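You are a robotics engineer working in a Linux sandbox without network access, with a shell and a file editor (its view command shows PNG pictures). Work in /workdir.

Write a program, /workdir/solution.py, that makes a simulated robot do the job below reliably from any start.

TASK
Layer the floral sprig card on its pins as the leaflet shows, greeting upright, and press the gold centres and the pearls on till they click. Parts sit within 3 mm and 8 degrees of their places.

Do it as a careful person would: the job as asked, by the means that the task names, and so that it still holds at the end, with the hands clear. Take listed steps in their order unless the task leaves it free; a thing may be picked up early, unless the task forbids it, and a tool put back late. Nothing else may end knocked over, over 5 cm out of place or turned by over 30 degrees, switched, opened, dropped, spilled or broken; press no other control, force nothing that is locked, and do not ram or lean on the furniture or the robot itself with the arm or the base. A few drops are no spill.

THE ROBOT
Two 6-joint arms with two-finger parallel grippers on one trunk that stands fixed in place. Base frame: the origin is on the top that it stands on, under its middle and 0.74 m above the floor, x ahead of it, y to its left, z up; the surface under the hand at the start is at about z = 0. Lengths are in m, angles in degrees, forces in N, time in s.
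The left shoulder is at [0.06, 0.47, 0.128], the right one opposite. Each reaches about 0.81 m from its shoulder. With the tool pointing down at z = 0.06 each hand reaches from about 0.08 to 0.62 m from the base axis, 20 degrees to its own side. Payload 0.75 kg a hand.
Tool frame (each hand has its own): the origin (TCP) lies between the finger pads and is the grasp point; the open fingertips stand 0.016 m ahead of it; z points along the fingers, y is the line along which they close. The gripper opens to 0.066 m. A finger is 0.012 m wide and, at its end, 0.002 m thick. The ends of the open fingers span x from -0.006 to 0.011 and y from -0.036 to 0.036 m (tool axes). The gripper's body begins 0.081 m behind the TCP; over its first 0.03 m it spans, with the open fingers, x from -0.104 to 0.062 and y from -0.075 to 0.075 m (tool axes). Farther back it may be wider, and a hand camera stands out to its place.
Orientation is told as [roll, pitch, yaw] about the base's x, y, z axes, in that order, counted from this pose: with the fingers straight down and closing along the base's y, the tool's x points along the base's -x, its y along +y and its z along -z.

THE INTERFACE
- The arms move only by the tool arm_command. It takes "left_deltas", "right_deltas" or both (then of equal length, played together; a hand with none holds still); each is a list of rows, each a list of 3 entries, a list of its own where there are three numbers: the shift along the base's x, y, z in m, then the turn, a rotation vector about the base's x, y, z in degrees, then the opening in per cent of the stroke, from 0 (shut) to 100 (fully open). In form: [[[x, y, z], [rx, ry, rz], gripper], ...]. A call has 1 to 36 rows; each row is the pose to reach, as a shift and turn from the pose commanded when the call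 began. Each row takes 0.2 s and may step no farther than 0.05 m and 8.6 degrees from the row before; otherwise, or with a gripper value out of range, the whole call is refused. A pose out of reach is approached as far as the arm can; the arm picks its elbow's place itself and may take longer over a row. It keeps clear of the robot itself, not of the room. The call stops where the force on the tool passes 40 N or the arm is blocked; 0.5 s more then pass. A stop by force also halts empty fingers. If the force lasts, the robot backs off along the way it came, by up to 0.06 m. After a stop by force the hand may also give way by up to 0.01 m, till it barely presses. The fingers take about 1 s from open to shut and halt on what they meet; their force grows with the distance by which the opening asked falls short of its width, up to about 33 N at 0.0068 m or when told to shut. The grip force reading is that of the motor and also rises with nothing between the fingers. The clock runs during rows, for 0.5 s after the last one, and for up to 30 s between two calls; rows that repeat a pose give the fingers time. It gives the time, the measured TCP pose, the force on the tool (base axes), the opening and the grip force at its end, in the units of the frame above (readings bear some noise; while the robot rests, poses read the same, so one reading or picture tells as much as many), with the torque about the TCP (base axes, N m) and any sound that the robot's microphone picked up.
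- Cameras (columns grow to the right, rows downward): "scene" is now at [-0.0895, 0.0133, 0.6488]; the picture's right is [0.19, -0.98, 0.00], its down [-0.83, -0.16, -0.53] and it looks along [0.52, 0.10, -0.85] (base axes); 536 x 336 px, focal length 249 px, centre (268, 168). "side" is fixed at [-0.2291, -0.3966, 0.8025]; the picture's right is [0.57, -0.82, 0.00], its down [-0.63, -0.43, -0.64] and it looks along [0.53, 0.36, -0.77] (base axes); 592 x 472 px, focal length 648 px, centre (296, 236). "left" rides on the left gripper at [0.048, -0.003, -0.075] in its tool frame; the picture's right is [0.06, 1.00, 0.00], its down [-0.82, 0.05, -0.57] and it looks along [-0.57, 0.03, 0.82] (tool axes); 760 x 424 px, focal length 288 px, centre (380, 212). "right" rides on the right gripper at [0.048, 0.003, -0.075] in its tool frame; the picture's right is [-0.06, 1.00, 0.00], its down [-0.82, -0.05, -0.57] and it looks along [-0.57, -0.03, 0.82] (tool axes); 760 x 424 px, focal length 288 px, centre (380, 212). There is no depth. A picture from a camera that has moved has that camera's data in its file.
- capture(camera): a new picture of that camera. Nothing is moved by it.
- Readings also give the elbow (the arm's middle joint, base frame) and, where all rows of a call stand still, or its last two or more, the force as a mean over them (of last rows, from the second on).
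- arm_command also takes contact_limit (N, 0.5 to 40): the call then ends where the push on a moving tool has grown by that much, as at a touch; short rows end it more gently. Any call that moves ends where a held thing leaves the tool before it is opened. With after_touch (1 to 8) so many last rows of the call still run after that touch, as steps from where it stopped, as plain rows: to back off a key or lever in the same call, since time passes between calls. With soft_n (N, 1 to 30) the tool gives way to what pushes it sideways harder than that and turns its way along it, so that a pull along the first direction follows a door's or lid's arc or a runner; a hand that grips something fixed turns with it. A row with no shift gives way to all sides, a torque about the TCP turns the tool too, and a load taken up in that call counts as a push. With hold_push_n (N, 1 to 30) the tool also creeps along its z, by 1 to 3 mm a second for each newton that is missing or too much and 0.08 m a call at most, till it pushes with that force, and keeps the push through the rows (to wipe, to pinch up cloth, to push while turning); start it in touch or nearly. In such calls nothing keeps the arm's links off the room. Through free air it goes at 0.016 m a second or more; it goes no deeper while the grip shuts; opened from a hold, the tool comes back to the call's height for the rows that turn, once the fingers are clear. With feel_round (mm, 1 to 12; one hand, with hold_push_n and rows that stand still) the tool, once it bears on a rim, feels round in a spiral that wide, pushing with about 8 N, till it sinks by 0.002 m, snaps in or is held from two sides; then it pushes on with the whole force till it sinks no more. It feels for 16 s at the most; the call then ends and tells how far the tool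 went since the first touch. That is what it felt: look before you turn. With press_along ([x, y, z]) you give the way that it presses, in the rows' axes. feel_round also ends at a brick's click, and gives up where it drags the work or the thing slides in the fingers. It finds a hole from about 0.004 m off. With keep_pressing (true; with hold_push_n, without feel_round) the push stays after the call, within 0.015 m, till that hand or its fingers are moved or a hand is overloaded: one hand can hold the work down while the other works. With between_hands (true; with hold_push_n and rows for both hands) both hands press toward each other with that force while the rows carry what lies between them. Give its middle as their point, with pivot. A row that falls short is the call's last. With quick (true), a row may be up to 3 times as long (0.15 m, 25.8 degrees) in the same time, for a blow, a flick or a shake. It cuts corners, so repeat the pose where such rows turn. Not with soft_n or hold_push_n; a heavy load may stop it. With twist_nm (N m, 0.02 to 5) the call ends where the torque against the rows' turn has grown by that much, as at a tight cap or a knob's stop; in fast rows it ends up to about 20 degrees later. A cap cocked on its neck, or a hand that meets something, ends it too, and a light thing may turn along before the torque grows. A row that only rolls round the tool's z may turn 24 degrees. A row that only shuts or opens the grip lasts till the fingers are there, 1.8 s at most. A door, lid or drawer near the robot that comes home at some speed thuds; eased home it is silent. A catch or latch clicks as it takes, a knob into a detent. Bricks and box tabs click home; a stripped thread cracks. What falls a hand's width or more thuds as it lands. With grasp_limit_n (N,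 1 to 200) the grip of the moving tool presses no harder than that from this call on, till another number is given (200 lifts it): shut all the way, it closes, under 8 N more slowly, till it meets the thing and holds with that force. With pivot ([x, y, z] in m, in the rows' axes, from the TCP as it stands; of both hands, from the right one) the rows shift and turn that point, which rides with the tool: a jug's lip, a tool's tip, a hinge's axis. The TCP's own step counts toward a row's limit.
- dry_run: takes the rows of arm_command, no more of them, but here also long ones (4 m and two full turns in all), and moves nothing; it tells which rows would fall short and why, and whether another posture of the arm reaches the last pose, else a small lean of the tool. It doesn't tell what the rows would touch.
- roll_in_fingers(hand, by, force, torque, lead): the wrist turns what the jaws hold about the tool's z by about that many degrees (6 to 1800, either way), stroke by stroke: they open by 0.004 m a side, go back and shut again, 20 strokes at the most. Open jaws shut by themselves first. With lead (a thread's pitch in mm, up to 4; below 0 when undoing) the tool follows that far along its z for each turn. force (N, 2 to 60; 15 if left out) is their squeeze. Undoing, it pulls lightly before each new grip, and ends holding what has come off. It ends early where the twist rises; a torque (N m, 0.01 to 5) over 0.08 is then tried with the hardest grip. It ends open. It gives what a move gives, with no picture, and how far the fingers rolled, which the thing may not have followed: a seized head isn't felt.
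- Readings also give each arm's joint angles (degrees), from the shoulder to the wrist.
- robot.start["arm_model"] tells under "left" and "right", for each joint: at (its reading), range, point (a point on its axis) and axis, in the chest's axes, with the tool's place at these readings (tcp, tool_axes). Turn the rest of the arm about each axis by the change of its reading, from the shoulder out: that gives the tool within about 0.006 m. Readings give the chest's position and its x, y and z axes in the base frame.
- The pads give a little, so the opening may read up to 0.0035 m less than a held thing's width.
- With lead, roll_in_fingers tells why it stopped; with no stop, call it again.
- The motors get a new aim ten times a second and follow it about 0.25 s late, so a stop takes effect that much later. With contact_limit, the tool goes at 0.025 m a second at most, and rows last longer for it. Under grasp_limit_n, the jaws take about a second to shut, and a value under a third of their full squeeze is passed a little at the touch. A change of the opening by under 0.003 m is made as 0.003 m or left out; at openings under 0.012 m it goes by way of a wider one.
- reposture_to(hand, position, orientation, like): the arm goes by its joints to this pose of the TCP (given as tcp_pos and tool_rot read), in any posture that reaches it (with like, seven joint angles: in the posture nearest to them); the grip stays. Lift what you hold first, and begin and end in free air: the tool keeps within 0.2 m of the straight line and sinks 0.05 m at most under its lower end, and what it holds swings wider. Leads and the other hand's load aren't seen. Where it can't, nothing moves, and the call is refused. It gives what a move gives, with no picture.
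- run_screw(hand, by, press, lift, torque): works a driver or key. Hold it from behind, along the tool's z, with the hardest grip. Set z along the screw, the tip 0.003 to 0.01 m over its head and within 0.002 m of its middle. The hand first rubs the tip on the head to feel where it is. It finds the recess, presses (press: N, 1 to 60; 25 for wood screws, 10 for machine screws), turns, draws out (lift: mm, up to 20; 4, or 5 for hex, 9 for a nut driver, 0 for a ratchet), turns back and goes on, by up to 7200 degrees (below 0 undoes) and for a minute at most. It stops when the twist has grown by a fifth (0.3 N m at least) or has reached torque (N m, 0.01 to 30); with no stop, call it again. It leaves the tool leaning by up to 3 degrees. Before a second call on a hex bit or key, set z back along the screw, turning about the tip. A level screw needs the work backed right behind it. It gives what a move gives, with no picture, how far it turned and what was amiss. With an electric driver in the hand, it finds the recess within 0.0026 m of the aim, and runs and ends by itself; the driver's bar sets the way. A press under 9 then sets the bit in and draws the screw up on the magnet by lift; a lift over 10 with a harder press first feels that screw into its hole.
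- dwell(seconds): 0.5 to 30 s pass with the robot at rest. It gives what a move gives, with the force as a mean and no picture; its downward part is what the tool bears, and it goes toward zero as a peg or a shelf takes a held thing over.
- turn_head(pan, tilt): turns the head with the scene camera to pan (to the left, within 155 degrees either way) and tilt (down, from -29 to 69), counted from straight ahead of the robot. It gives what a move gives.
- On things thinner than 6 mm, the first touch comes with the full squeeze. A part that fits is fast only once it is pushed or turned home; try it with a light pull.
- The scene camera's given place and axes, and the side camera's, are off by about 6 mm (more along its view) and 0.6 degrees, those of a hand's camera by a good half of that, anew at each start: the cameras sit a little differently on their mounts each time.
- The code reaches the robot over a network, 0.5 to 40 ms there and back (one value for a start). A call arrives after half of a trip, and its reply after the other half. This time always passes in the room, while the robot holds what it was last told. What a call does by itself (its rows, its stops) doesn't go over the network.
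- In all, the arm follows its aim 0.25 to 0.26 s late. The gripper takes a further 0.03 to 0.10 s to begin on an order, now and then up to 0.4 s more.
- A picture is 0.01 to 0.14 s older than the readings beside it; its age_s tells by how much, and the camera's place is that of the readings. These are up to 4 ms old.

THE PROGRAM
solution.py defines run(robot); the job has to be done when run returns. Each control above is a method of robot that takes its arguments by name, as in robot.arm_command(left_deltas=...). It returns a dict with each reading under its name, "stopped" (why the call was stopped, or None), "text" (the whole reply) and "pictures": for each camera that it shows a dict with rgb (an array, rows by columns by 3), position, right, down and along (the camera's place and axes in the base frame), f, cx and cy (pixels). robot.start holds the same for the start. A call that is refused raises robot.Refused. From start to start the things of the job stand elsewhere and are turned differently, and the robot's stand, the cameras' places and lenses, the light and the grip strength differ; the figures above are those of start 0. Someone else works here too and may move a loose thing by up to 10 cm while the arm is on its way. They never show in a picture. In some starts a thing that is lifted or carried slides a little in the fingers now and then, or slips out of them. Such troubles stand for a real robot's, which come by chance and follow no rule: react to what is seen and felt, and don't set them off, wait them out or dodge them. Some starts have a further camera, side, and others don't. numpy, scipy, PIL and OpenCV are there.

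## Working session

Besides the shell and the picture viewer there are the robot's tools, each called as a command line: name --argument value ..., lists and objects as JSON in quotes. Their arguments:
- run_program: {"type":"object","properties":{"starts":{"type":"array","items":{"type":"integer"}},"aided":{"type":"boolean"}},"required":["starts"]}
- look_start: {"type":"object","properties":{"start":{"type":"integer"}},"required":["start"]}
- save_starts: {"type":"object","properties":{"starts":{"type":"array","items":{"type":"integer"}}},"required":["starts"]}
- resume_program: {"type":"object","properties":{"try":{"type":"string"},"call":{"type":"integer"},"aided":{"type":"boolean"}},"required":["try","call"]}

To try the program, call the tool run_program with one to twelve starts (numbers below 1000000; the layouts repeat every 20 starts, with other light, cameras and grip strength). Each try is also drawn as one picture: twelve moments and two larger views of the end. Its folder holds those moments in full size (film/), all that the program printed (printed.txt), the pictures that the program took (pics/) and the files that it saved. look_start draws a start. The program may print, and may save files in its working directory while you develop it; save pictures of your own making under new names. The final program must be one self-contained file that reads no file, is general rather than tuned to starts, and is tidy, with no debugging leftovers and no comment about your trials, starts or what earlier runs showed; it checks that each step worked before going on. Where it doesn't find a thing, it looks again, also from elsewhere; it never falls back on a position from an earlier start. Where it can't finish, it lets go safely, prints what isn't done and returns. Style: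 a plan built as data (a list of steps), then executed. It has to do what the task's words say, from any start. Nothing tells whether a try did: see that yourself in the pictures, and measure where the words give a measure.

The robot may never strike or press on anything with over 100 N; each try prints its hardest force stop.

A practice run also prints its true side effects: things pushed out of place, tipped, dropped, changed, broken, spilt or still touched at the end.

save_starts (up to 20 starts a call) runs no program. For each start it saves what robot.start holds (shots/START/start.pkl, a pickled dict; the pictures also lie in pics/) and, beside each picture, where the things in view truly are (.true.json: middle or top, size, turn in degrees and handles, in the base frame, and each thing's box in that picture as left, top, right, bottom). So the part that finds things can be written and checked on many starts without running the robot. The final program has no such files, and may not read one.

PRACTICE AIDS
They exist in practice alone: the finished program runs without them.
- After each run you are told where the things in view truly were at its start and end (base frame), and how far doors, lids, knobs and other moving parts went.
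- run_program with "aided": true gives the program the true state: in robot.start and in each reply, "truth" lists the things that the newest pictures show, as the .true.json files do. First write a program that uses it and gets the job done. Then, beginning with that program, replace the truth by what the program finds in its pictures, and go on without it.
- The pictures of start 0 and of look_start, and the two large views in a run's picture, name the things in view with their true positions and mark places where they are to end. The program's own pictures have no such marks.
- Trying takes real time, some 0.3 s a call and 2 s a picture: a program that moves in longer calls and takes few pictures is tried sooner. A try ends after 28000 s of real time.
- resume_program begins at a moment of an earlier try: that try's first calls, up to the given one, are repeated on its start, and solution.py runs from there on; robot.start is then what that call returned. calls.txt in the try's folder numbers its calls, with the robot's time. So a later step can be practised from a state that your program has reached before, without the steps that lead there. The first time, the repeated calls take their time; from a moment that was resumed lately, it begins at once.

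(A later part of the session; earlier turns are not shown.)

```bash
cd /workdir; L=runs/038_start50/log.txt; sed -n 18,23p $L | cut -c1-800; sed -n 190,205p $L | cut -c1-200; ls runs/038_start50/pics | head -3; for d in runs/038* runs/030*; do grep -H "out of reach" $d/log.txt | cut -c1-220 | head -2; done; grep -B12 -A8 "large pink (pink pin): the right" runs/038_start56/log.txt | cut -c1-220
```

```text
  look 7 call 29 r at [151. 131. 125.] innov [-0.11 -0.54  0.61] hits 136 / 140
   examine large orange False 0 0 moved [0. 0. 0.] to [145.6 136.1  21. ] [  0.    0.  -22.2]
   examine leaves 1 True 90 96 moved [ 0.6  0.3 -0. ] to [296.2 135.4  21. ] [-0.   0.   0.1]
   examine centre 2 True 62 74 moved [-1.5 -0.2  0. ] to [38.  94.9  9. ] [ 0.  -0.  -2.9]
   examine centre 3 True 72 72 moved [-0.5  0.9  0. ] to [100.1 134.    9. ] [-0.   0.  -2.9]
map {'card': [0.0, 0.0], 'mat': [0.0, 50.0], 'panel': [-231.0, -12.0], 'banner': [0.0, 150.0], 'large pink': [218.0, 46.0], 'large orange': None, 'large yellow': [216.0, 135.0], 'small pink': [145.0, -41.0], 'small orange': [219.0, -42.0], 'small yellow': [145.0, 47.0], 'leaves 1': [296.0, 135.0], 'leaves 2': None, 'leaves 3': None, 'stem': [-231.0, 137.0], 'centre 1': [-51.0, 102.0], 'centre 2': [38.0, 95.0], 'centre 3': [100.0, 134.0], 'pearl 1': [-95.0, 153.0], 'pearl 2': [29.0, 137.0]} rough ['banner', 'pearl 1', 'centre 2', 'stem', 'pearl 2', 'leaves 1', 'panel', 'small orange', 'large pink', 'centre 3', 'centre 1']
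PLACED large pink [ 0.3 -0.4 -1.3] -0.1 truth [([-42.0, 4.0, 26.0], 0.0, 0, [0.021, 0.031])]
large pink (pink pin): done
CHECKPOINT 285 step 6 clock 460.1
  look 81 call 288 l at [-171.  134.  129.] innov [0.39 0.37 0.12] hits 134 / 159
  look 82 call 291 r at [170. 136. 131.] innov [-0.14  0.45 -0.15] hits 252 / 255
   examine centre 3 True 74 74 moved [0.2 0.6 0. ] to [100.3 134.6   9. ] [-0.   0.  -2.9]
  look 83 call 293 r at [160. 109.  89.] innov [-0.05 -0.01 -0.1 ] hits 518 / 611
  look 84 call 295 r at [128. 165.  89.] innov [ 0.05  0.45 -0.37] hits 291 / 302
   locate large orange [144. 138.] False truth [([217.0, -41.0, 26.0], 0.0, 0, [0.021, 0.031])] cpu 13
  look 85 call 299 l at [-170.   42.  130.] innov [-0.33 -0.08 -0.52] hits 465 / 696
  look 86 call 304 r at [168.  46. 132.] innov [-0.07  0.01  0.11] hits 786 / 906
  look 87 call 309 l at [-169.  -47.  130.] innov [0.04 0.01 0.17] hits 337 / 465
   examine small orange False 0 0 moved [0. 0. 0.] to [219.  -41.5  21. ] [  0.    0.  -29.1]
  look 88 call 314 r at [169. -45. 131.] innov [ 0.39  0.07 -0.13] hits 546 / 610
large orange (orange pin): it was not found
  TROUBLE truth [([217.0, -41.0, 26.0], 0.0, 0, [0.021, 0.031])]
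000_left.json
000_left.png
000_right.json
runs/038_start49/log.txt:   call 638 ["right hand out of reach, approached as far as the arm can: row 25 (row 25: the arm would meet the robot's body; short by 0.01 m and 0.0 degrees)"]
runs/038_start49/log.txt:   call 641 ["right hand out of reach, approached as far as the arm can: row 2 (row 2: the arm would meet the robot's body; short by 0.009 m and 2.0 degrees)"]
runs/030_start42/log.txt:pearl (left pin): it is out of reach
runs/030_start42/log.txt:pearl (left pin): it is out of reach
  settle False xy [1.  1.3] z [ 0.9 -1.4] rot [-0.2 -0.3 -0.2] F [-4.  3. -4.]
  settle True xy [1.3 0.2] z [-1.4 -0.1] rot [ 0.1 -0.  -0.1] F [ 2. -1.  1.]
  squeezed (12, 38.495289073197924) opening 38.6 pinch 0.7
  settle True xy [0.  0.9 0.5] z [8.  4.  0.8] rot [-0.3 -0.5  0. ] F [-4.  3. -4.]
  look 57 call 236 r at [218.  47.  51.] innov [ 0.03 -0.02 -0.07] hits 557 / 609 grip [-1.33  0.82  4.67] is [216.88  46.93  46.34] [ 3.8  3.7 -2.4] 119 128
  look 58 call 238 r at [-43.   3.  48.] innov [-0.37 -0.16  0.25] hits 518 / 624 grip [-0.79  0.83  4.86] is [-43.87   3.76  42.66] [  0.9   0.6 -70. ] 116 126
  settle True xy [1.6 1.9 0.7] z [-2.7  0.8  0.5] rot [-1.2  0.2 -0. ] F [-6.  3. -2.]
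  look 59 call 241 r at [-43.   4.  44.] innov [-0.23  0.05 -0.18] hits 506 / 602 grip [-0.77  0.88  4.99] is [-44.65   4.88  39.25] [ -0.3   1.5 -71.6] 114 126
  settle True xy [1.  0.7 0.3] z [-0.  -0.2  0.2] rot [-1.2 -0.  -0.5] F [-8.  4. -1.]
  look 60 call 245 r at [-41.   4.  37.] innov [0.23 0.08 0.24] hits 479 / 571 grip [-0.92  0.89  4.47] is [-42.3    4.9   32.49] [  1.5   1.7 -71.9] 114 125
  look 61 call 247 r at [-41.   4.  35.] innov [-0.19 -0.11  0.21] hits 474 / 566 grip [-1.59  0.97  4.37] is [-42.42   5.24  30.49] [  2.    4.1 -72. ] 111 125
   call 248 ['stopped in row 2 (right hand): the held thing left the tool; the commanded pose is now the measured one']
large pink (pink pin): the right arm was stopped: stopped in row 2 (right hand): the held thing left the tool; the commanded pose is now the measured one
  TROUBLE truth [([-42.0, 3.0, 36.0], -72.0, 4, [0.029, 0.042])]
CHECKPOINT 248 step 5 clock 340.0
  look 62 call 249 r at [-42.   4.  32.] innov [ 0.24  0.15 -0.15] hits 478 / 554 grip [-2.07  1.05  3.86] is [-42.77   5.59  28.5 ] [  1.6   6.4 -71.4] 115 126
  settle True xy [0. 2.] z [11.5  2.4] rot [-0.2 -0.9  0.1] F [-7.  2. -5.]
CHECKPOINT 250 step 5 clock 341.1
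  look 63 call 252 r at [-46.   4.  56.] innov [ 0.38  0.09 -0.1 ] hits 530 / 619 grip [-2.04  1.09  3.88] is [-47.34   5.26  51.91] [ -1.9   0.5 -71.8] 116 125
  settle True xy [3.6 2.7 1.1 0.7 0.8] z [-11.9  -4.   -3.1  -2.   -0.9] rot [ 0.6  0.4 -0.5] F [ 8. -3.  0.]
  look 64 call 257 r at [-43.   4.  45.] innov [-0.04 -0.06 -0.39] hits 507 / 585 grip [-2.09  1.12  3.94] is [-44.46   5.71  40.44] [ -0.5  -0.1 -71.5] 118 127
```

```bash
cd /workdir; grep -B12 -A14 "sits askew" runs/038_start67/log.txt | cut -c1-220; echo; grep -B8 -A8 "in the way" runs/038_start57/log.txt | cut -c1-220; echo; for s in 50 51 55; do grep -B7 -A1 "panel: it missed" runs/038_start$s/log.txt | cut -c1-220; done; grep -B8 -A3 crack runs/038_start53/log.txt | cut -c1-200
```

```text
  squeezed (6, 9.35) opening 14.0 pinch 5.7
  settle True xy [0.  0.9 0.6] z [8.  4.1 0.9] rot [-0.3 -0.6  0.2] F [-6.  6. -5.]
  look 38 call 142 r at [297.  44.  45.] innov [-0.16  0.11 -0.01] hits 300 / 318 grip [-0.43  0.02 -2.53] is [295.86  43.94  47.38] [-0.4  0.4 -0.2] 92 101
  look 39 call 144 r at [ 2. 20. 40.] innov [ 0.08 -0.17 -0.17] hits 358 / 415 grip [-0.44  0.02 -2.53] is [ 2.02 19.64 42.21] [-0.3 -0.1 82.3] 93 101
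  settle True xy [1.9 0.9 1.  0.5] z [-2.2  2.   0.3 -0.2] rot [-0.5  0.5 -0.4] F [-3.  1. -2.]
  look 40 call 148 r at [ 1. 22. 38.] innov [-0.02 -0.14  0.11] hits 346 / 407 grip [-0.46  0.03 -2.58] is [ 1.22 21.67 40.37] [-0.1 -0.9 82.4] 87 101
  settle True xy [0.3] z [-0.4] rot [-0.7  0.7 -0.4] F [-3.  1. -2.]
  look 41 call 150 r at [ 2. 21. 32.] innov [-0.07  0.05  0.16] hits 348 / 401 grip [-0.41  0.05 -2.71] is [ 1.82 20.02 34.35] [-0.7 -0.8 82.4] 89 101
  look 42 call 152 r at [ 3. 21. 26.] innov [-0.19  0.01 -0.09] hits 324 / 376 grip [ 0.82  0.04 -3.42] is [ 2.7  21.16 29.3 ] [ -3.5 -11.3  88.6] 83 94
  settle True xy [0.  0.  0.1 0.8 0.5] z [6.  5.8 4.6 3.1 0.6] rot [-0.   0.   0.1] F [-6.  2. -7.]
   examine leaves 2 True 93 96 moved [-0.4  0.2  0.1] to [ 1.6 21.2 19.5] [ 0.3 -1.1 88.4]
  look 43 call 160 r at [ 3. 18. 60.] innov [ 0.14 -0.23  0.01] hits 549 / 659
leaves (orange pin): it sits askew
  TROUBLE truth [([-42.0, 5.0, 20.0], 109.0, 0, [0.019, 0.022]), ([2.0, 21.0, 20.0], 88.0, 0, [0.019, 0.022]), ([295.0, -41.0, 22.0], 0.0, 0, [0.021, 0.024])]
CHECKPOINT 160 step 3 clock 225.5
CHECKPOINT 160 step 3 clock 225.5
 grasp leaves 2 left at [ 1.6 21.2 19.5] yaw -92 lean 0 width 19.0
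  look 44 call 164 l at [ 3. 38. 56.] innov [-0.27  0.48  0.49] hits 580 / 636
   examine leaves 2 True 76 78 moved [0.  0.1 0.1] to [ 1.8 21.3 19.2] [-0.   1.1 88.4]
  look 45 call 167 l at [ 4. 36. 24.] innov [ 0.04  0.17 -0.04] hits 446 / 528
  settle False xy [2.7 2.3] z [-6.4  1.6] rot [ 0.4 -1.8  0.2] F [-7. -4.  3.]
  settle False xy [2.3 0.2] z [1.6 1.1] rot [-0.1 -1.2  0.1] F [ 8.  5. -5.]
  settle True xy [0.2 0.5] z [ 1.1 -0.1] rot [ 0.  -1.1  0.2] F [12.  7. -4.]
  squeezed (6, 14.55) opening 18.2 pinch 7.1
  settle True xy [0.  0.6 0.8 0.8 1.3 1.1 0.7 1.3] z [20.2 19.6 16.3 12.   9.9  6.8  3.5  2. ] rot [-0.2  0.8  0.1] F [ 2.  2. -8.]
  look 46 call 182 l at [ 1. 37. 59.] innov [-0.01 -0.06  0.28] hits 406 / 469 grip [15.53 -1.27  2.4 ] is [ 2.01 21.37 56.54] [ 2.  -8.7 93. ] 80 91
  look 47 call 184 l at [ 3. 36. 43.] innov [-0.09  0.06 -0.79] hits 458 / 518 grip [15.54 -1.27  2.49] is [ 1.27 20.47 42.95] [ 0.9  0.1 82.4] 72 90

banner: done
CHECKPOINT 563 step 15 clock 714.5
 grasp pearl 2 left at [-20.7 176.6   9. ] yaw 17 lean 6 width 11.8
  look 140 call 566 l at [-24. 176.  43.] innov [-2.75  0.09 -0.72] hits 270 / 309
   examine pearl 2 True 61 68 moved [ 0.  0. -0.] to [-20.6 176.6   9. ] [-0.  -0.  -2.9]
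  look 141 call 569 l at [-22. 173.  23.] innov [ 0.6  -0.86 -0.11] hits 155 / 170
  settle False xy [3.8 3.4] z [-10.6 -10.7] rot [-0.2 -1.2  1.4] F [-23. -16.  19.]
  settle False xy [3.4 3.7] z [-10.7 -10.9] rot [-0.7 -1.9  1.2] F [-10.  -8.  23.]
pearl (left pin): something is in the way
  TROUBLE truth [([-71.0, 156.0, 15.0], -17.0, 0, [0.009, 0.021])]
CHECKPOINT 571 step 15 clock 735.7
  settle True xy [0.  1.2 1.6 1.8 0.9 0.3 1.5 0.4 0.3] z [20.9 18.  17.4 13.4 12.   8.9  7.8  4.2  0. ] rot [-1.2  0.6  0.2] F [ 6.  4. -5.]
CHECKPOINT 580 step 15 clock 744.4
 grasp pearl 2 left at [-20.6 176.5   9. ] yaw -143 lean 12 width 11.8
  look 142 call 583 l at [-20. 177.  47.] innov [-0.31  0.12  0.7 ] hits 107 / 124
   examine pearl 2 True 55 70 moved [0.1 0.1 0. ] to [-20.5 176.8   9. ] [-0.  -0.  -2.9]
  look 143 call 586 l at [-19. 177.  16.] innov [-0.01 -0.08 -0.11] hits 65 / 92

  settle True xy [2.5 0.6 0.6] z [-9.   1.  -0.3] rot [-0.1  1.2  0.4] F [-1.  1.  1.]
  look 14 call 56 l at [-44. -13. 124.] innov [ 0.71 -0.1   0.04] hits 283 / 369 grip [ 0.33 -0.64 73.49] is [-3.19  0.73 54.09] [  0.7 -21.5  -0.6] 171 208
  settle True xy [0.7 0.3] z [ 0.1 -0.4] rot [-0.4  1.2  0.2] F [-0. -1. -1.]
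  look 15 call 58 l at [-44. -13. 124.] innov [-0.04 -0.03  0.11] hits 265 / 335 grip [ 0.35 -0.41 73.67] is [-3.98  0.22 54.69] [  0.9 -21.4  -0.6] 167 209
  look 16 call 60 l at [-43. -13. 124.] innov [ 0.38 -0.01 -0.09] hits 287 / 330 grip [ 0.52 -0.8  73.5 ] is [-3.47 -0.74 50.55] [  0.4 -21.6  -0.3] 167 203
  settle False xy [0.7 0.5 1.6 0.3 0.5] z [-5.8 -5.4 -5.2 -3.8 -2.2] rot [-0.5  1.2  0.2] F [ 2. -1.  6.]
  look 17 call 65 l at [-43. -13. 124.] innov [-0.02  0.02  0.13] hits 288 / 336 grip [ 0.28 -0.07 73.48] is [-3.71  0.29 47.76] [  0.6 -21.3  -0.4] 167 209
panel: it missed its pin
  TROUBLE truth [([-4.0, 0.0, 49.0], 0.0, 21, [0.018, 0.08])]
  settle True xy [1.2 1.6 0.5] z [-7.1 -0.2  0.9] rot [-0.4  0.7  0.2] F [ 1.  0. -1.]
  look 14 call 57 l at [-44. -13. 126.] innov [ 0.69 -0.11 -0.12] hits 335 / 407 grip [ 2.12 -3.7  70.45] is [-2.56  0.33 52.43] [  0.7 -20.8  -0.5] 176 217
  settle True xy [0.9 1.5 0.8 1.6 0.2] z [ 1.3 -1.3  0.8 -2.1  0.5] rot [-1.1  0.5  0.1] F [-2.  1. -2.]
  look 15 call 62 l at [-44. -13. 126.] innov [ 0.11 -0.07 -0.01] hits 324 / 405 grip [ 2.05 -3.36 70.57] is [-3.52 -0.04 53.29] [  1.6 -20.8  -0.6] 177 216
  look 16 call 64 l at [-44. -13. 126.] innov [ 0.24 -0.02 -0.1 ] hits 342 / 410 grip [ 2.3  -3.43 70.48] is [-3.35  0.61 49.44] [  1.3 -20.8  -0.7] 179 218
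  settle False xy [1.2 0.9 1.1 1.  0.9] z [-5.3 -2.3 -3.8 -3.2 -3.2] rot [-0.   0.1  0.3] F [ 0. -1.  1.]
  look 17 call 69 l at [-43. -13. 125.] innov [ 0.16 -0.03 -0.09] hits 324 / 408 grip [ 2.18 -3.06 70.6 ] is [-3.54 -0.88 47.64] [  0.1 -20.2  -0.3] 169 215
panel: it missed its pin
  TROUBLE truth [([-4.0, -1.0, 49.0], 0.0, 20, [0.019, 0.078])]
  settle True xy [1.4 0.6] z [-7.3  0. ] rot [0.5 1.2 0. ] F [ 3. -1.  4.]
  look 14 call 56 l at [-45. -12. 125.] innov [0.41 0.   0.08] hits 354 / 450 grip [-0.23 -1.45 71.66] is [-3.19 -0.2  54.08] [ -0.3 -21.4   0.1] 185 229
  settle True xy [0.7 1.1 0.9 1.3 0.4] z [ 0.1  0.4  0.  -0.5 -0.3] rot [0.1 1.1 0.1] F [-1. -0. -0.]
  look 15 call 61 l at [-46. -11. 125.] innov [-0.36  0.12 -0.45] hits 332 / 450 grip [-0.29 -1.44 71.8 ] is [-3.38  0.73 54.36] [  0.1 -21.4  -0.1] 191 233
  look 16 call 63 l at [-46. -11. 125.] innov [0.08 0.06 0.23] hits 349 / 453 grip [-0.3  -1.24 71.8 ] is [-3.2   0.1  49.06] [ -0.2 -21.6   0.1] 184 234
  settle False xy [0.2 1.3 1.3 1.4 1.6] z [-4.2 -3.  -2.7 -1.9 -0.2] rot [0.1 1.5 0.4] F [ 0.  2. -2.]
  look 17 call 68 l at [-45. -11. 125.] innov [ 0.37 -0.02  0.33] hits 326 / 460 grip [ 0.03  1.   71.79] is [-4.16  0.96 47.48] [ -0.2 -20.4  -0.2] 194 238
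panel: it missed its pin
  TROUBLE truth [([-4.0, 1.0, 49.0], 0.0, 20, [0.02, 0.078])]
large yellow (yellow pin): done
CHECKPOINT 290 step 8 clock 382.9
 grasp small pink right at [145.  -40.6  21. ] yaw -18 lean 0 width 31.4
  look 78 call 292 r at [145. -40.  59.] innov [ 0.04  0.   -0.22] hits 966 / 1185
   examine small pink True 63 65 moved [-0.1  0.   0. ] to [144.9 -40.5  21. ] [-0.  0. -0.]
  look 79 call 295 r at [146. -39.  30.] innov [ 0.02 -0.07 -0.15] hits 774 / 960
  settle False xy [0.6 0.5] z [-5.2  1.1] rot [0.  0.2 0. ] F [-2.  0.  2.]
  settle True xy [0.5 0.3] z [ 1.1 -0.7] rot [-0.   0.  -0.1] F [-5.  1. -5.]
   call 299 ['heard: crack', 'stopped in row 2 (right hand): the held thing left the tool; the commanded pose is now the measured one']
  squeezed (12, 27.889820408407722) opening 27.4 pinch 0.1
  settle True xy [0.  1.3] z [8.  0.4] rot [-0.4 -0.9 -0.1] F [-7.  2. -5.]
  look 80 call 303 r at [141. -38.  56.] innov [-0.15  0.03  0.24] hits 699 / 945 grip [0.36 0.9  4.36] is [140.45 -38.91  51.81] [ 0.4  1.5 -0.3] 7 70
```

```bash
cd /workdir; ls; ls src dev; wc -l src/*; cat src/a_head.py src/b_shapes.py
```

```text
__pycache__
dev
mont.py
pics
runs
shots
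solution.py
src
start0
v
dev:
a7.py
all.py
an1.py
an2.py
an3.py
an4.py
an5.py
an6.py
ba.pkl
ba.py
ba2.pkl
ba2.py
base0.py
build.sh
capfit.py
capfit2.py
col.py
col2.py
col3.py
crops.py
drift.py
drop.py
fake.py
fing.py
g1.py
g2.py
g3.py
g4.py
g5.py
g6.py
harness.py
id1.py
id2.py
idle.py
kin.py
lay.py
ld.py
lf.py
lib.py
lint.py
m1.py
m2.py
m3.py
m4.py
mv.py
off.py
p1.py
p2.py
p3.py
p4.py
p5.py
pearl.py
pins.py
rect.py
res.py
res.sh
rl.py
rl0.py
show.py
slides.py
sm.sh
sq.py
sq2.py
t2.py
t3.py
t4.py
t5.py
t6.py
t7.py
t_gold.py
t_gold2.py
t_gr.py
t_loc.py
t_mask.py
t_off.py
t_pan.py
t_scene.py
vis0.py

src:
a_head.py
b_shapes.py
c_vision.py
d_arm.py
e_bench.py
f_panel.py
g_parts.py
h_plan.py
  106 src/a_head.py
  224 src/b_shapes.py
  355 src/c_vision.py
  376 src/d_arm.py
  300 src/e_bench.py
  109 src/f_panel.py
  352 src/g_parts.py
  129 src/h_plan.py
 1951 total
"""Layers the floral sprig card on its pins and presses the centres and pearls on.

Lengths are in mm and angles in radians. Poses are 4 x 4 matrices in the card's
frame: x to the card's right, y to its top, z up from the table. A hand's pose is
that of the point between its fingertips, with the tool's axes.
"""
from collections import defaultdict
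from contextlib import suppress
from copy import copy
from dataclasses import dataclass, replace
from itertools import product

import cv2
import numpy as np
from scipy.spatial import cKDTree
from scipy.spatial.transform import Rotation

DEG = np.pi / 180


class Trouble(Exception):
    """A step did not work out."""


class OutOfReach(Trouble):
    """The way of a hand leaves its arm's reach."""


# ---------------------------------------------------------------- geometry

def pose(p=(0, 0, 0), rot=np.eye(3)):
    out = np.eye(4)
    out[:3, :3], out[:3, 3] = rot, p
    return out


def turn(x=0.0, y=0.0, z=0.0):
    return Rotation.from_rotvec([x, y, z]).as_matrix()


def inverse(t):
    return pose(-t[:3, :3].T @ t[:3, 3], t[:3, :3].T)


def apply(t, points):
    return np.asarray(points, float) @ t[:3, :3].T + t[:3, 3]


def nudged(t, twist):
    """The pose shifted by twist[:3] and turned about its origin by twist[3:]."""
    return pose(t[:3, 3] + twist[:3], turn(*twist[3:]) @ t[:3, :3])


def difference(a, b):
    """The twist that takes pose b to pose a."""
    return np.r_[a[:3, 3] - b[:3, 3], Rotation.from_matrix(a[:3, :3] @ b[:3, :3].T).as_rotvec()]


def raised(t, height):
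    return pose(t[:3, 3] + [0, 0, height], t[:3, :3])


def heading(t):
    return np.arctan2(t[1, 0] - t[0, 1], t[0, 0] + t[1, 1])


def wrapped(angle, period=2 * np.pi):
    return (angle + period / 2) % period - period / 2


def unit(v):
    return v / (np.linalg.norm(v, axis=-1, keepdims=True) + 1e-12)


def ramp(x, start, end):
    return np.clip((x - start) / (end - start), 0, 1)


def spread(xy, z, lean, yaw):
    """Covariance of a pose from its standard deviations in mm and degrees."""
    return np.diag(np.square([xy, xy, z, lean * DEG, lean * DEG, yaw * DEG]))


def turned_doubt(doubt, rot):
    both = np.kron(np.eye(2), rot)
    return both @ doubt @ both.T


def circle(radius, angles):
    return radius * np.c_[np.cos(angles), np.sin(angles)]


def at_height(points, z):
    return np.c_[points, np.broadcast_to(z, len(points))]


def along_edges(corners, spacing, closed=True):
    """Points along a polygon's edges, and the edges' directions there."""
    ends = np.roll(corners, -1, axis=0)
    points, ways = [], []
    for a, b in list(zip(corners, ends))[:None if closed else -1]:
        count = max(1, round(np.linalg.norm(b - a) / spacing))
        points.append(a + (np.arange(count)[:, None] + 0.5) / count * (b - a))
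        ways.append(np.tile(unit(b - a), (count, 1)))
    return np.vstack(points), np.vstack(ways)


# ---------------------------------------------------------------- the kit's shapes

MAT_TOP = 9.0
CARD_TOP = 14.0
PANEL_TOP = 16.3
HOLE = 2.47     # radius
PINS = {'pink': (-43, 5, 35.5), 'orange': (2, 21, 35.5), 'yellow': (46, 8, 35.5),
        'left': (-41, -42, 27.5), 'right': (41, -42, 27.5)}


class Flat:
    """A cut-out, given by its upper rim (anticlockwise), the height of its edge, and its holes."""
    halo = 0    # pixels by which its whole outline may seem swollen or shrunk

    def __init__(self, rim, edge, symmetry, holes=((0, 0),), thickness=3.7, spacing=1.5, printed=0):
        self.printed = printed      # radius within which print hides its own colour
        self.edge, self.period, self.top = edge, 2 * np.pi / symmetry, rim[:, 2].max()
        self.holes, self.thickness = at_height(np.reshape(holes, (-1, 2)), 0), thickness
        self.points, self.ways = along_edges(rim, spacing)
        self.radius = np.linalg.norm(self.points[:, :2], axis=1).max()
        self.bore = np.zeros((2, 0, 3))

    def rests(self, leaning):
        """The ways in which it may lie on a level top, or lean on something, as poses."""
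        if not leaning:
            return [pose(rot=turn(z=yaw)) for yaw in np.arange(0, self.period, 2 / self.radius)]
        ways = product(circle(1, np.arange(8) * np.pi / 4), (25 * DEG, 50 * DEG), np.arange(0, self.period, 4 / self.radius))
        return [pose((0, 0, 0.5 * self.radius * np.sin(lean)), turn(*lean * axis) @ turn(z=yaw)) for axis, lean, yaw in ways]

    def gripped(self, axis, scale):
        """The shape squeezed along an axis, with its holes open to view."""
        shape, squeeze = copy(self), np.eye(3) + (scale - 1) * np.outer(axis, axis)
        shape.points, shape.ways = self.points @ squeeze, unit(self.ways @ squeeze)
        ring = at_height(circle(HOLE, -np.arange(24) * np.pi / 12), 0)
        shape.bore = np.array([(self.holes[:, None] + ring @ squeeze).reshape(-1, 3),
                               np.tile(unit(np.cross(ring, [0, 0, 1]) @ squeeze), (len(self.holes), 1))])
        return shape

    def span(self, middle, yaw):
        """The middle and the width of what the fingers close on, set about that middle with that yaw."""
        across = (self.points - middle) @ turn(z=yaw)
        low, high = np.percentile(across[abs(across[:, 0]) < 6.5, 1], (0, 100))
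        return middle + turn(z=yaw)[:, 1] * (low + high) / 2, high - low

    def cover(self, eye):
        facing = np.sum((eye - self.points) * np.cross(self.ways, [0, 0, 1]), axis=1) > 0
        return self.points - facing[:, None] * [0, 0, self.edge]

    def outline(self, eye):
        """Points of the outline as seen from the eye, and its direction there."""
        points, ways = self.bore
        slant = np.sum((eye - points) * np.cross(ways, [0, 0, 1]), axis=1) / eye[2]
        sight = self.thickness * np.linalg.norm((eye - points)[:, :2], axis=1) / eye[2]
        clear = 2 * HOLE * abs(slant) * self.thickness > sight ** 2
        points = points + (slant < 0)[:, None] * [0, 0, self.thickness]
        return np.vstack([self.cover(eye), points[clear]]), np.vstack([self.ways, ways[clear]])


class Round:
    """A convex turned body, given by (radius, height) pairs."""
    period, printed, halo, holes = 0.1, 0, 1.2, np.zeros((1, 3))

    def __init__(self, profile):
        angles = np.arange(48) * np.pi / 24
        self.points = np.vstack([at_height(circle(r, angles), z) for r, z in profile])
        self.radius, _, self.top = self.points.max(axis=0)

    def rests(self, leaning):
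        toppled = pose((-self.top / 2, 0, self.radius), turn(y=np.pi / (4 if leaning else 2)))
        return [np.eye(4), *(pose(rot=turn(z=yaw * 20 * DEG)) @ toppled for yaw in range(18))]

    def gripped(self, axis, scale):
        return self

    def span(self, middle, yaw):
        return middle, 2 * self.radius

    def cover(self, eye):
        sight = unit(-eye)
        across = unit(np.cross(sight, [0.01, 1, 0]))
        rays = self.points - eye
        flat = rays @ np.c_[across, np.cross(across, sight)] / (rays @ sight)[:, None]
        return self.points[cv2.convexHull(np.float32(flat * 1e3), returnPoints=False)[:, 0]]

    def outline(self, eye):
        return along_edges(self.cover(eye), 0.8)


def rectangle(half_x, half_y, z, edge, spacing=3.5):
    corners = np.array([[-1, -1], [1, -1], [1, 1], [-1, 1]]) * [half_x, half_y]
    return Flat(at_height(corners, z), edge, 2, [p[:2] for p in PINS.values()], edge, spacing)


def stem_shape(half_width=2.68, ring=7.14):
    """The stem, about its middle hole."""
    spine = np.array([(-72.8, -23.9), (-59.8, -8), *(PINS[c][:2] for c in ('pink', 'orange', 'yellow')), (71.8, 15.8)])
    spine -= PINS['orange'][:2]
    rim = []
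    for line in (spine, spine[::-1]):
        ways = np.unwrap(np.arctan2(*np.diff(line, axis=0).T[::-1]))
        for joint, before, after in zip(line[1:-1], ways, ways[1:]):
            if abs(joint[0]) < 50:
                neck = np.arcsin(half_width / ring)
                rim.append(joint + circle(ring, np.linspace(before - np.pi + neck, after - neck, 13)))
            else:
                rim.append(joint + circle(half_width, [(before + after - np.pi) / 2]))
        rim.append(line[-1] + circle(half_width, ways[-1] + np.linspace(-np.pi / 2, np.pi / 2, 5)))
    return Flat(at_height(np.vstack(rim), 3.1), 3.0, 1, spine[2:5], 3.1)


def leaf_shape():
    quarter = np.array([(32.9, 0), (30.4, 2.95), (27.3, 5.53), (24.3, 7.45), (21.3, 8.84), (18.2, 9.55), (15.2, 9.45),
                        (12.1, 8.58), (9.1, 7.22), (7.1, 5.4), (4.96, 5), (3.5, 6.1), (1.8, 6.8), (0, 7.05)])
    half = np.vstack([quarter, quarter[-2:0:-1] * [-1, 1]])
    return Flat(at_height(np.vstack([half, -half]), 2.5), 2.5, 2, thickness=2.5)


def blossom_shape(radius, height, cup):
    angles = np.array([-33, -29, -24, -18, -12, -6, 0, 6, 12, 18, 24, 29, 33]) * DEG
    radii = radius * np.interp(abs(angles) / DEG, [0, 6, 12, 18, 24, 29, 33], [1, .985, .97, .923, .873, .795, .713])
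    petal = at_height(circle(radii[:, None], angles), height - cup * (radius - radii * np.cos(angles)))
    return Flat(np.vstack([petal @ turn(z=k * 72 * DEG).T for k in range(5)]), 0, 5)


def banner_shape(length=55.85, width=9.03, notch=4.7):
    half = np.array([(length, -width), (length - notch, 0), (length, width)])
    return Flat(at_height(np.vstack([half, -half]), 5.0), 5.0, 2, [(-41, 0), (41, 0)], 5.0, printed=29)


def cap_shape(radius, height, dome):
    arc = np.linspace(0, np.pi / 2, 8)
    return Round([(radius, 0), *np.c_[radius * np.cos(arc), height - dome * (1 - np.sin(arc))]])


class Ink:
    """The edges of a print, each with the ink on its left."""
    top = halo = 0

    def __init__(self, points, ways):
        self.points, self.ways = points, ways

    def outline(self, eye):
        return self.points, self.ways

    def cover(self, eye):
        return self.points


class Fingers:
    """The edges of both fingers that the hand's own camera sees."""
    SIDE = np.array([(10.1, 15.9, -28), (4.85, 2.14, 0), (4.85, 0, 0), (-4.85, 0, 0), (-16.1, 3.2, -30)])
    top = halo = 0

    def __init__(self, opening):
        self.sides = [(self.SIDE + [0, opening / 2, 0]) * [1, sign, 1] for sign in (1, -1)]

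    def outline(self, eye):
        lines = [along_edges(side[k:k + 2][::sign], 1.0, closed=False)
                 for side, sign in zip(self.sides, (1, -1)) for k in (0, 2, 3)]
        return np.vstack([p[1:-1] for p, _ in lines]), np.vstack([w[1:-1] for _, w in lines])

    def cover(self, eye):
        return self.sides[0]


@dataclass(eq=False)
class Thing:
    name: str
    colour: str
    shape: object
    rest: float                 # height of its underside where it is laid out
    pose: np.ndarray = None     # None while its place is unknown
    doubt: np.ndarray = None    # covariance of the pose
    trail: tuple = ()           # where it has been, the latest place first
    slack: tuple = (0, 0)       # how far its height (mm) and its lean (degrees) may be off
    placed: bool = False
    fast: bool = False          # whether it has clicked home

    @property
    def summit(self):
        return self.pose[2, 3] + self.shape.top

    @property
    def toppled(self):
        return self.pose[2, 2] < 0.5

    @property
    def middle(self):
        return apply(self.pose, (0, 0, self.shape.top / 2))

    def note_place(self, place):
        self.trail = (place[:2], *(old for old in self.trail if np.hypot(*(place[:2] - old)) > 25))[:2]

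    def lose(self, place):
        """Notes that it is no longer known where it lies, but that it may be near that place."""
        self.pose, self.placed = None, False
        self.note_place(place)

    def footprint(self):
        """Points all over the area under it."""
        return apply(self.pose, np.vstack([self.shape.points[::3] * [share, share, 0] for share in (0.25, 0.5, 0.75, 1)]))


def kit():
    leaves, centre, pearl = leaf_shape(), cap_shape(6.25, 14, 4.9), cap_shape(5.9, 11.7, 4.8)
    things = [
        Thing('card', 'pink', rectangle(85.35, 60.4, 0.3, 0), CARD_TOP),
        Thing('mat', 'grey', rectangle(339.4, 139.5, MAT_TOP, MAT_TOP, 6), 0),
        Thing('panel', 'white', rectangle(82.29, 57.26, 2, 2), 23),
        Thing('banner', 'navy', banner_shape(), 23),
        Thing('large pink', 'pink', blossom_shape(23.3, 9.8, 0.25), 21),
        Thing('large orange', 'orange', blossom_shape(20.2, 9.8, 0.33), 21),
        Thing('large yellow', 'yellow', blossom_shape(17.74, 9.7, 0.40), 21),
        Thing('small pink', 'pink', blossom_shape(16.77, 8.9, 0.37), 21),
        Thing('small orange', 'orange', blossom_shape(14.55, 8.8, 0.54), 21),
        Thing('small yellow', 'yellow', blossom_shape(12.75, 8.8, 0.68), 21),
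        *(Thing(f'leaves {k}', 'green', leaves, 21) for k in (1, 2, 3)),
        Thing('stem', 'green', stem_shape(), 21),
        *(Thing(f'centre {k}', 'gold', centre, MAT_TOP) for k in (1, 2, 3)),
        *(Thing(f'pearl {k}', 'pearl', pearl, MAT_TOP) for k in (1, 2)),
    ]
    return {thing.name: thing for thing in things}
```

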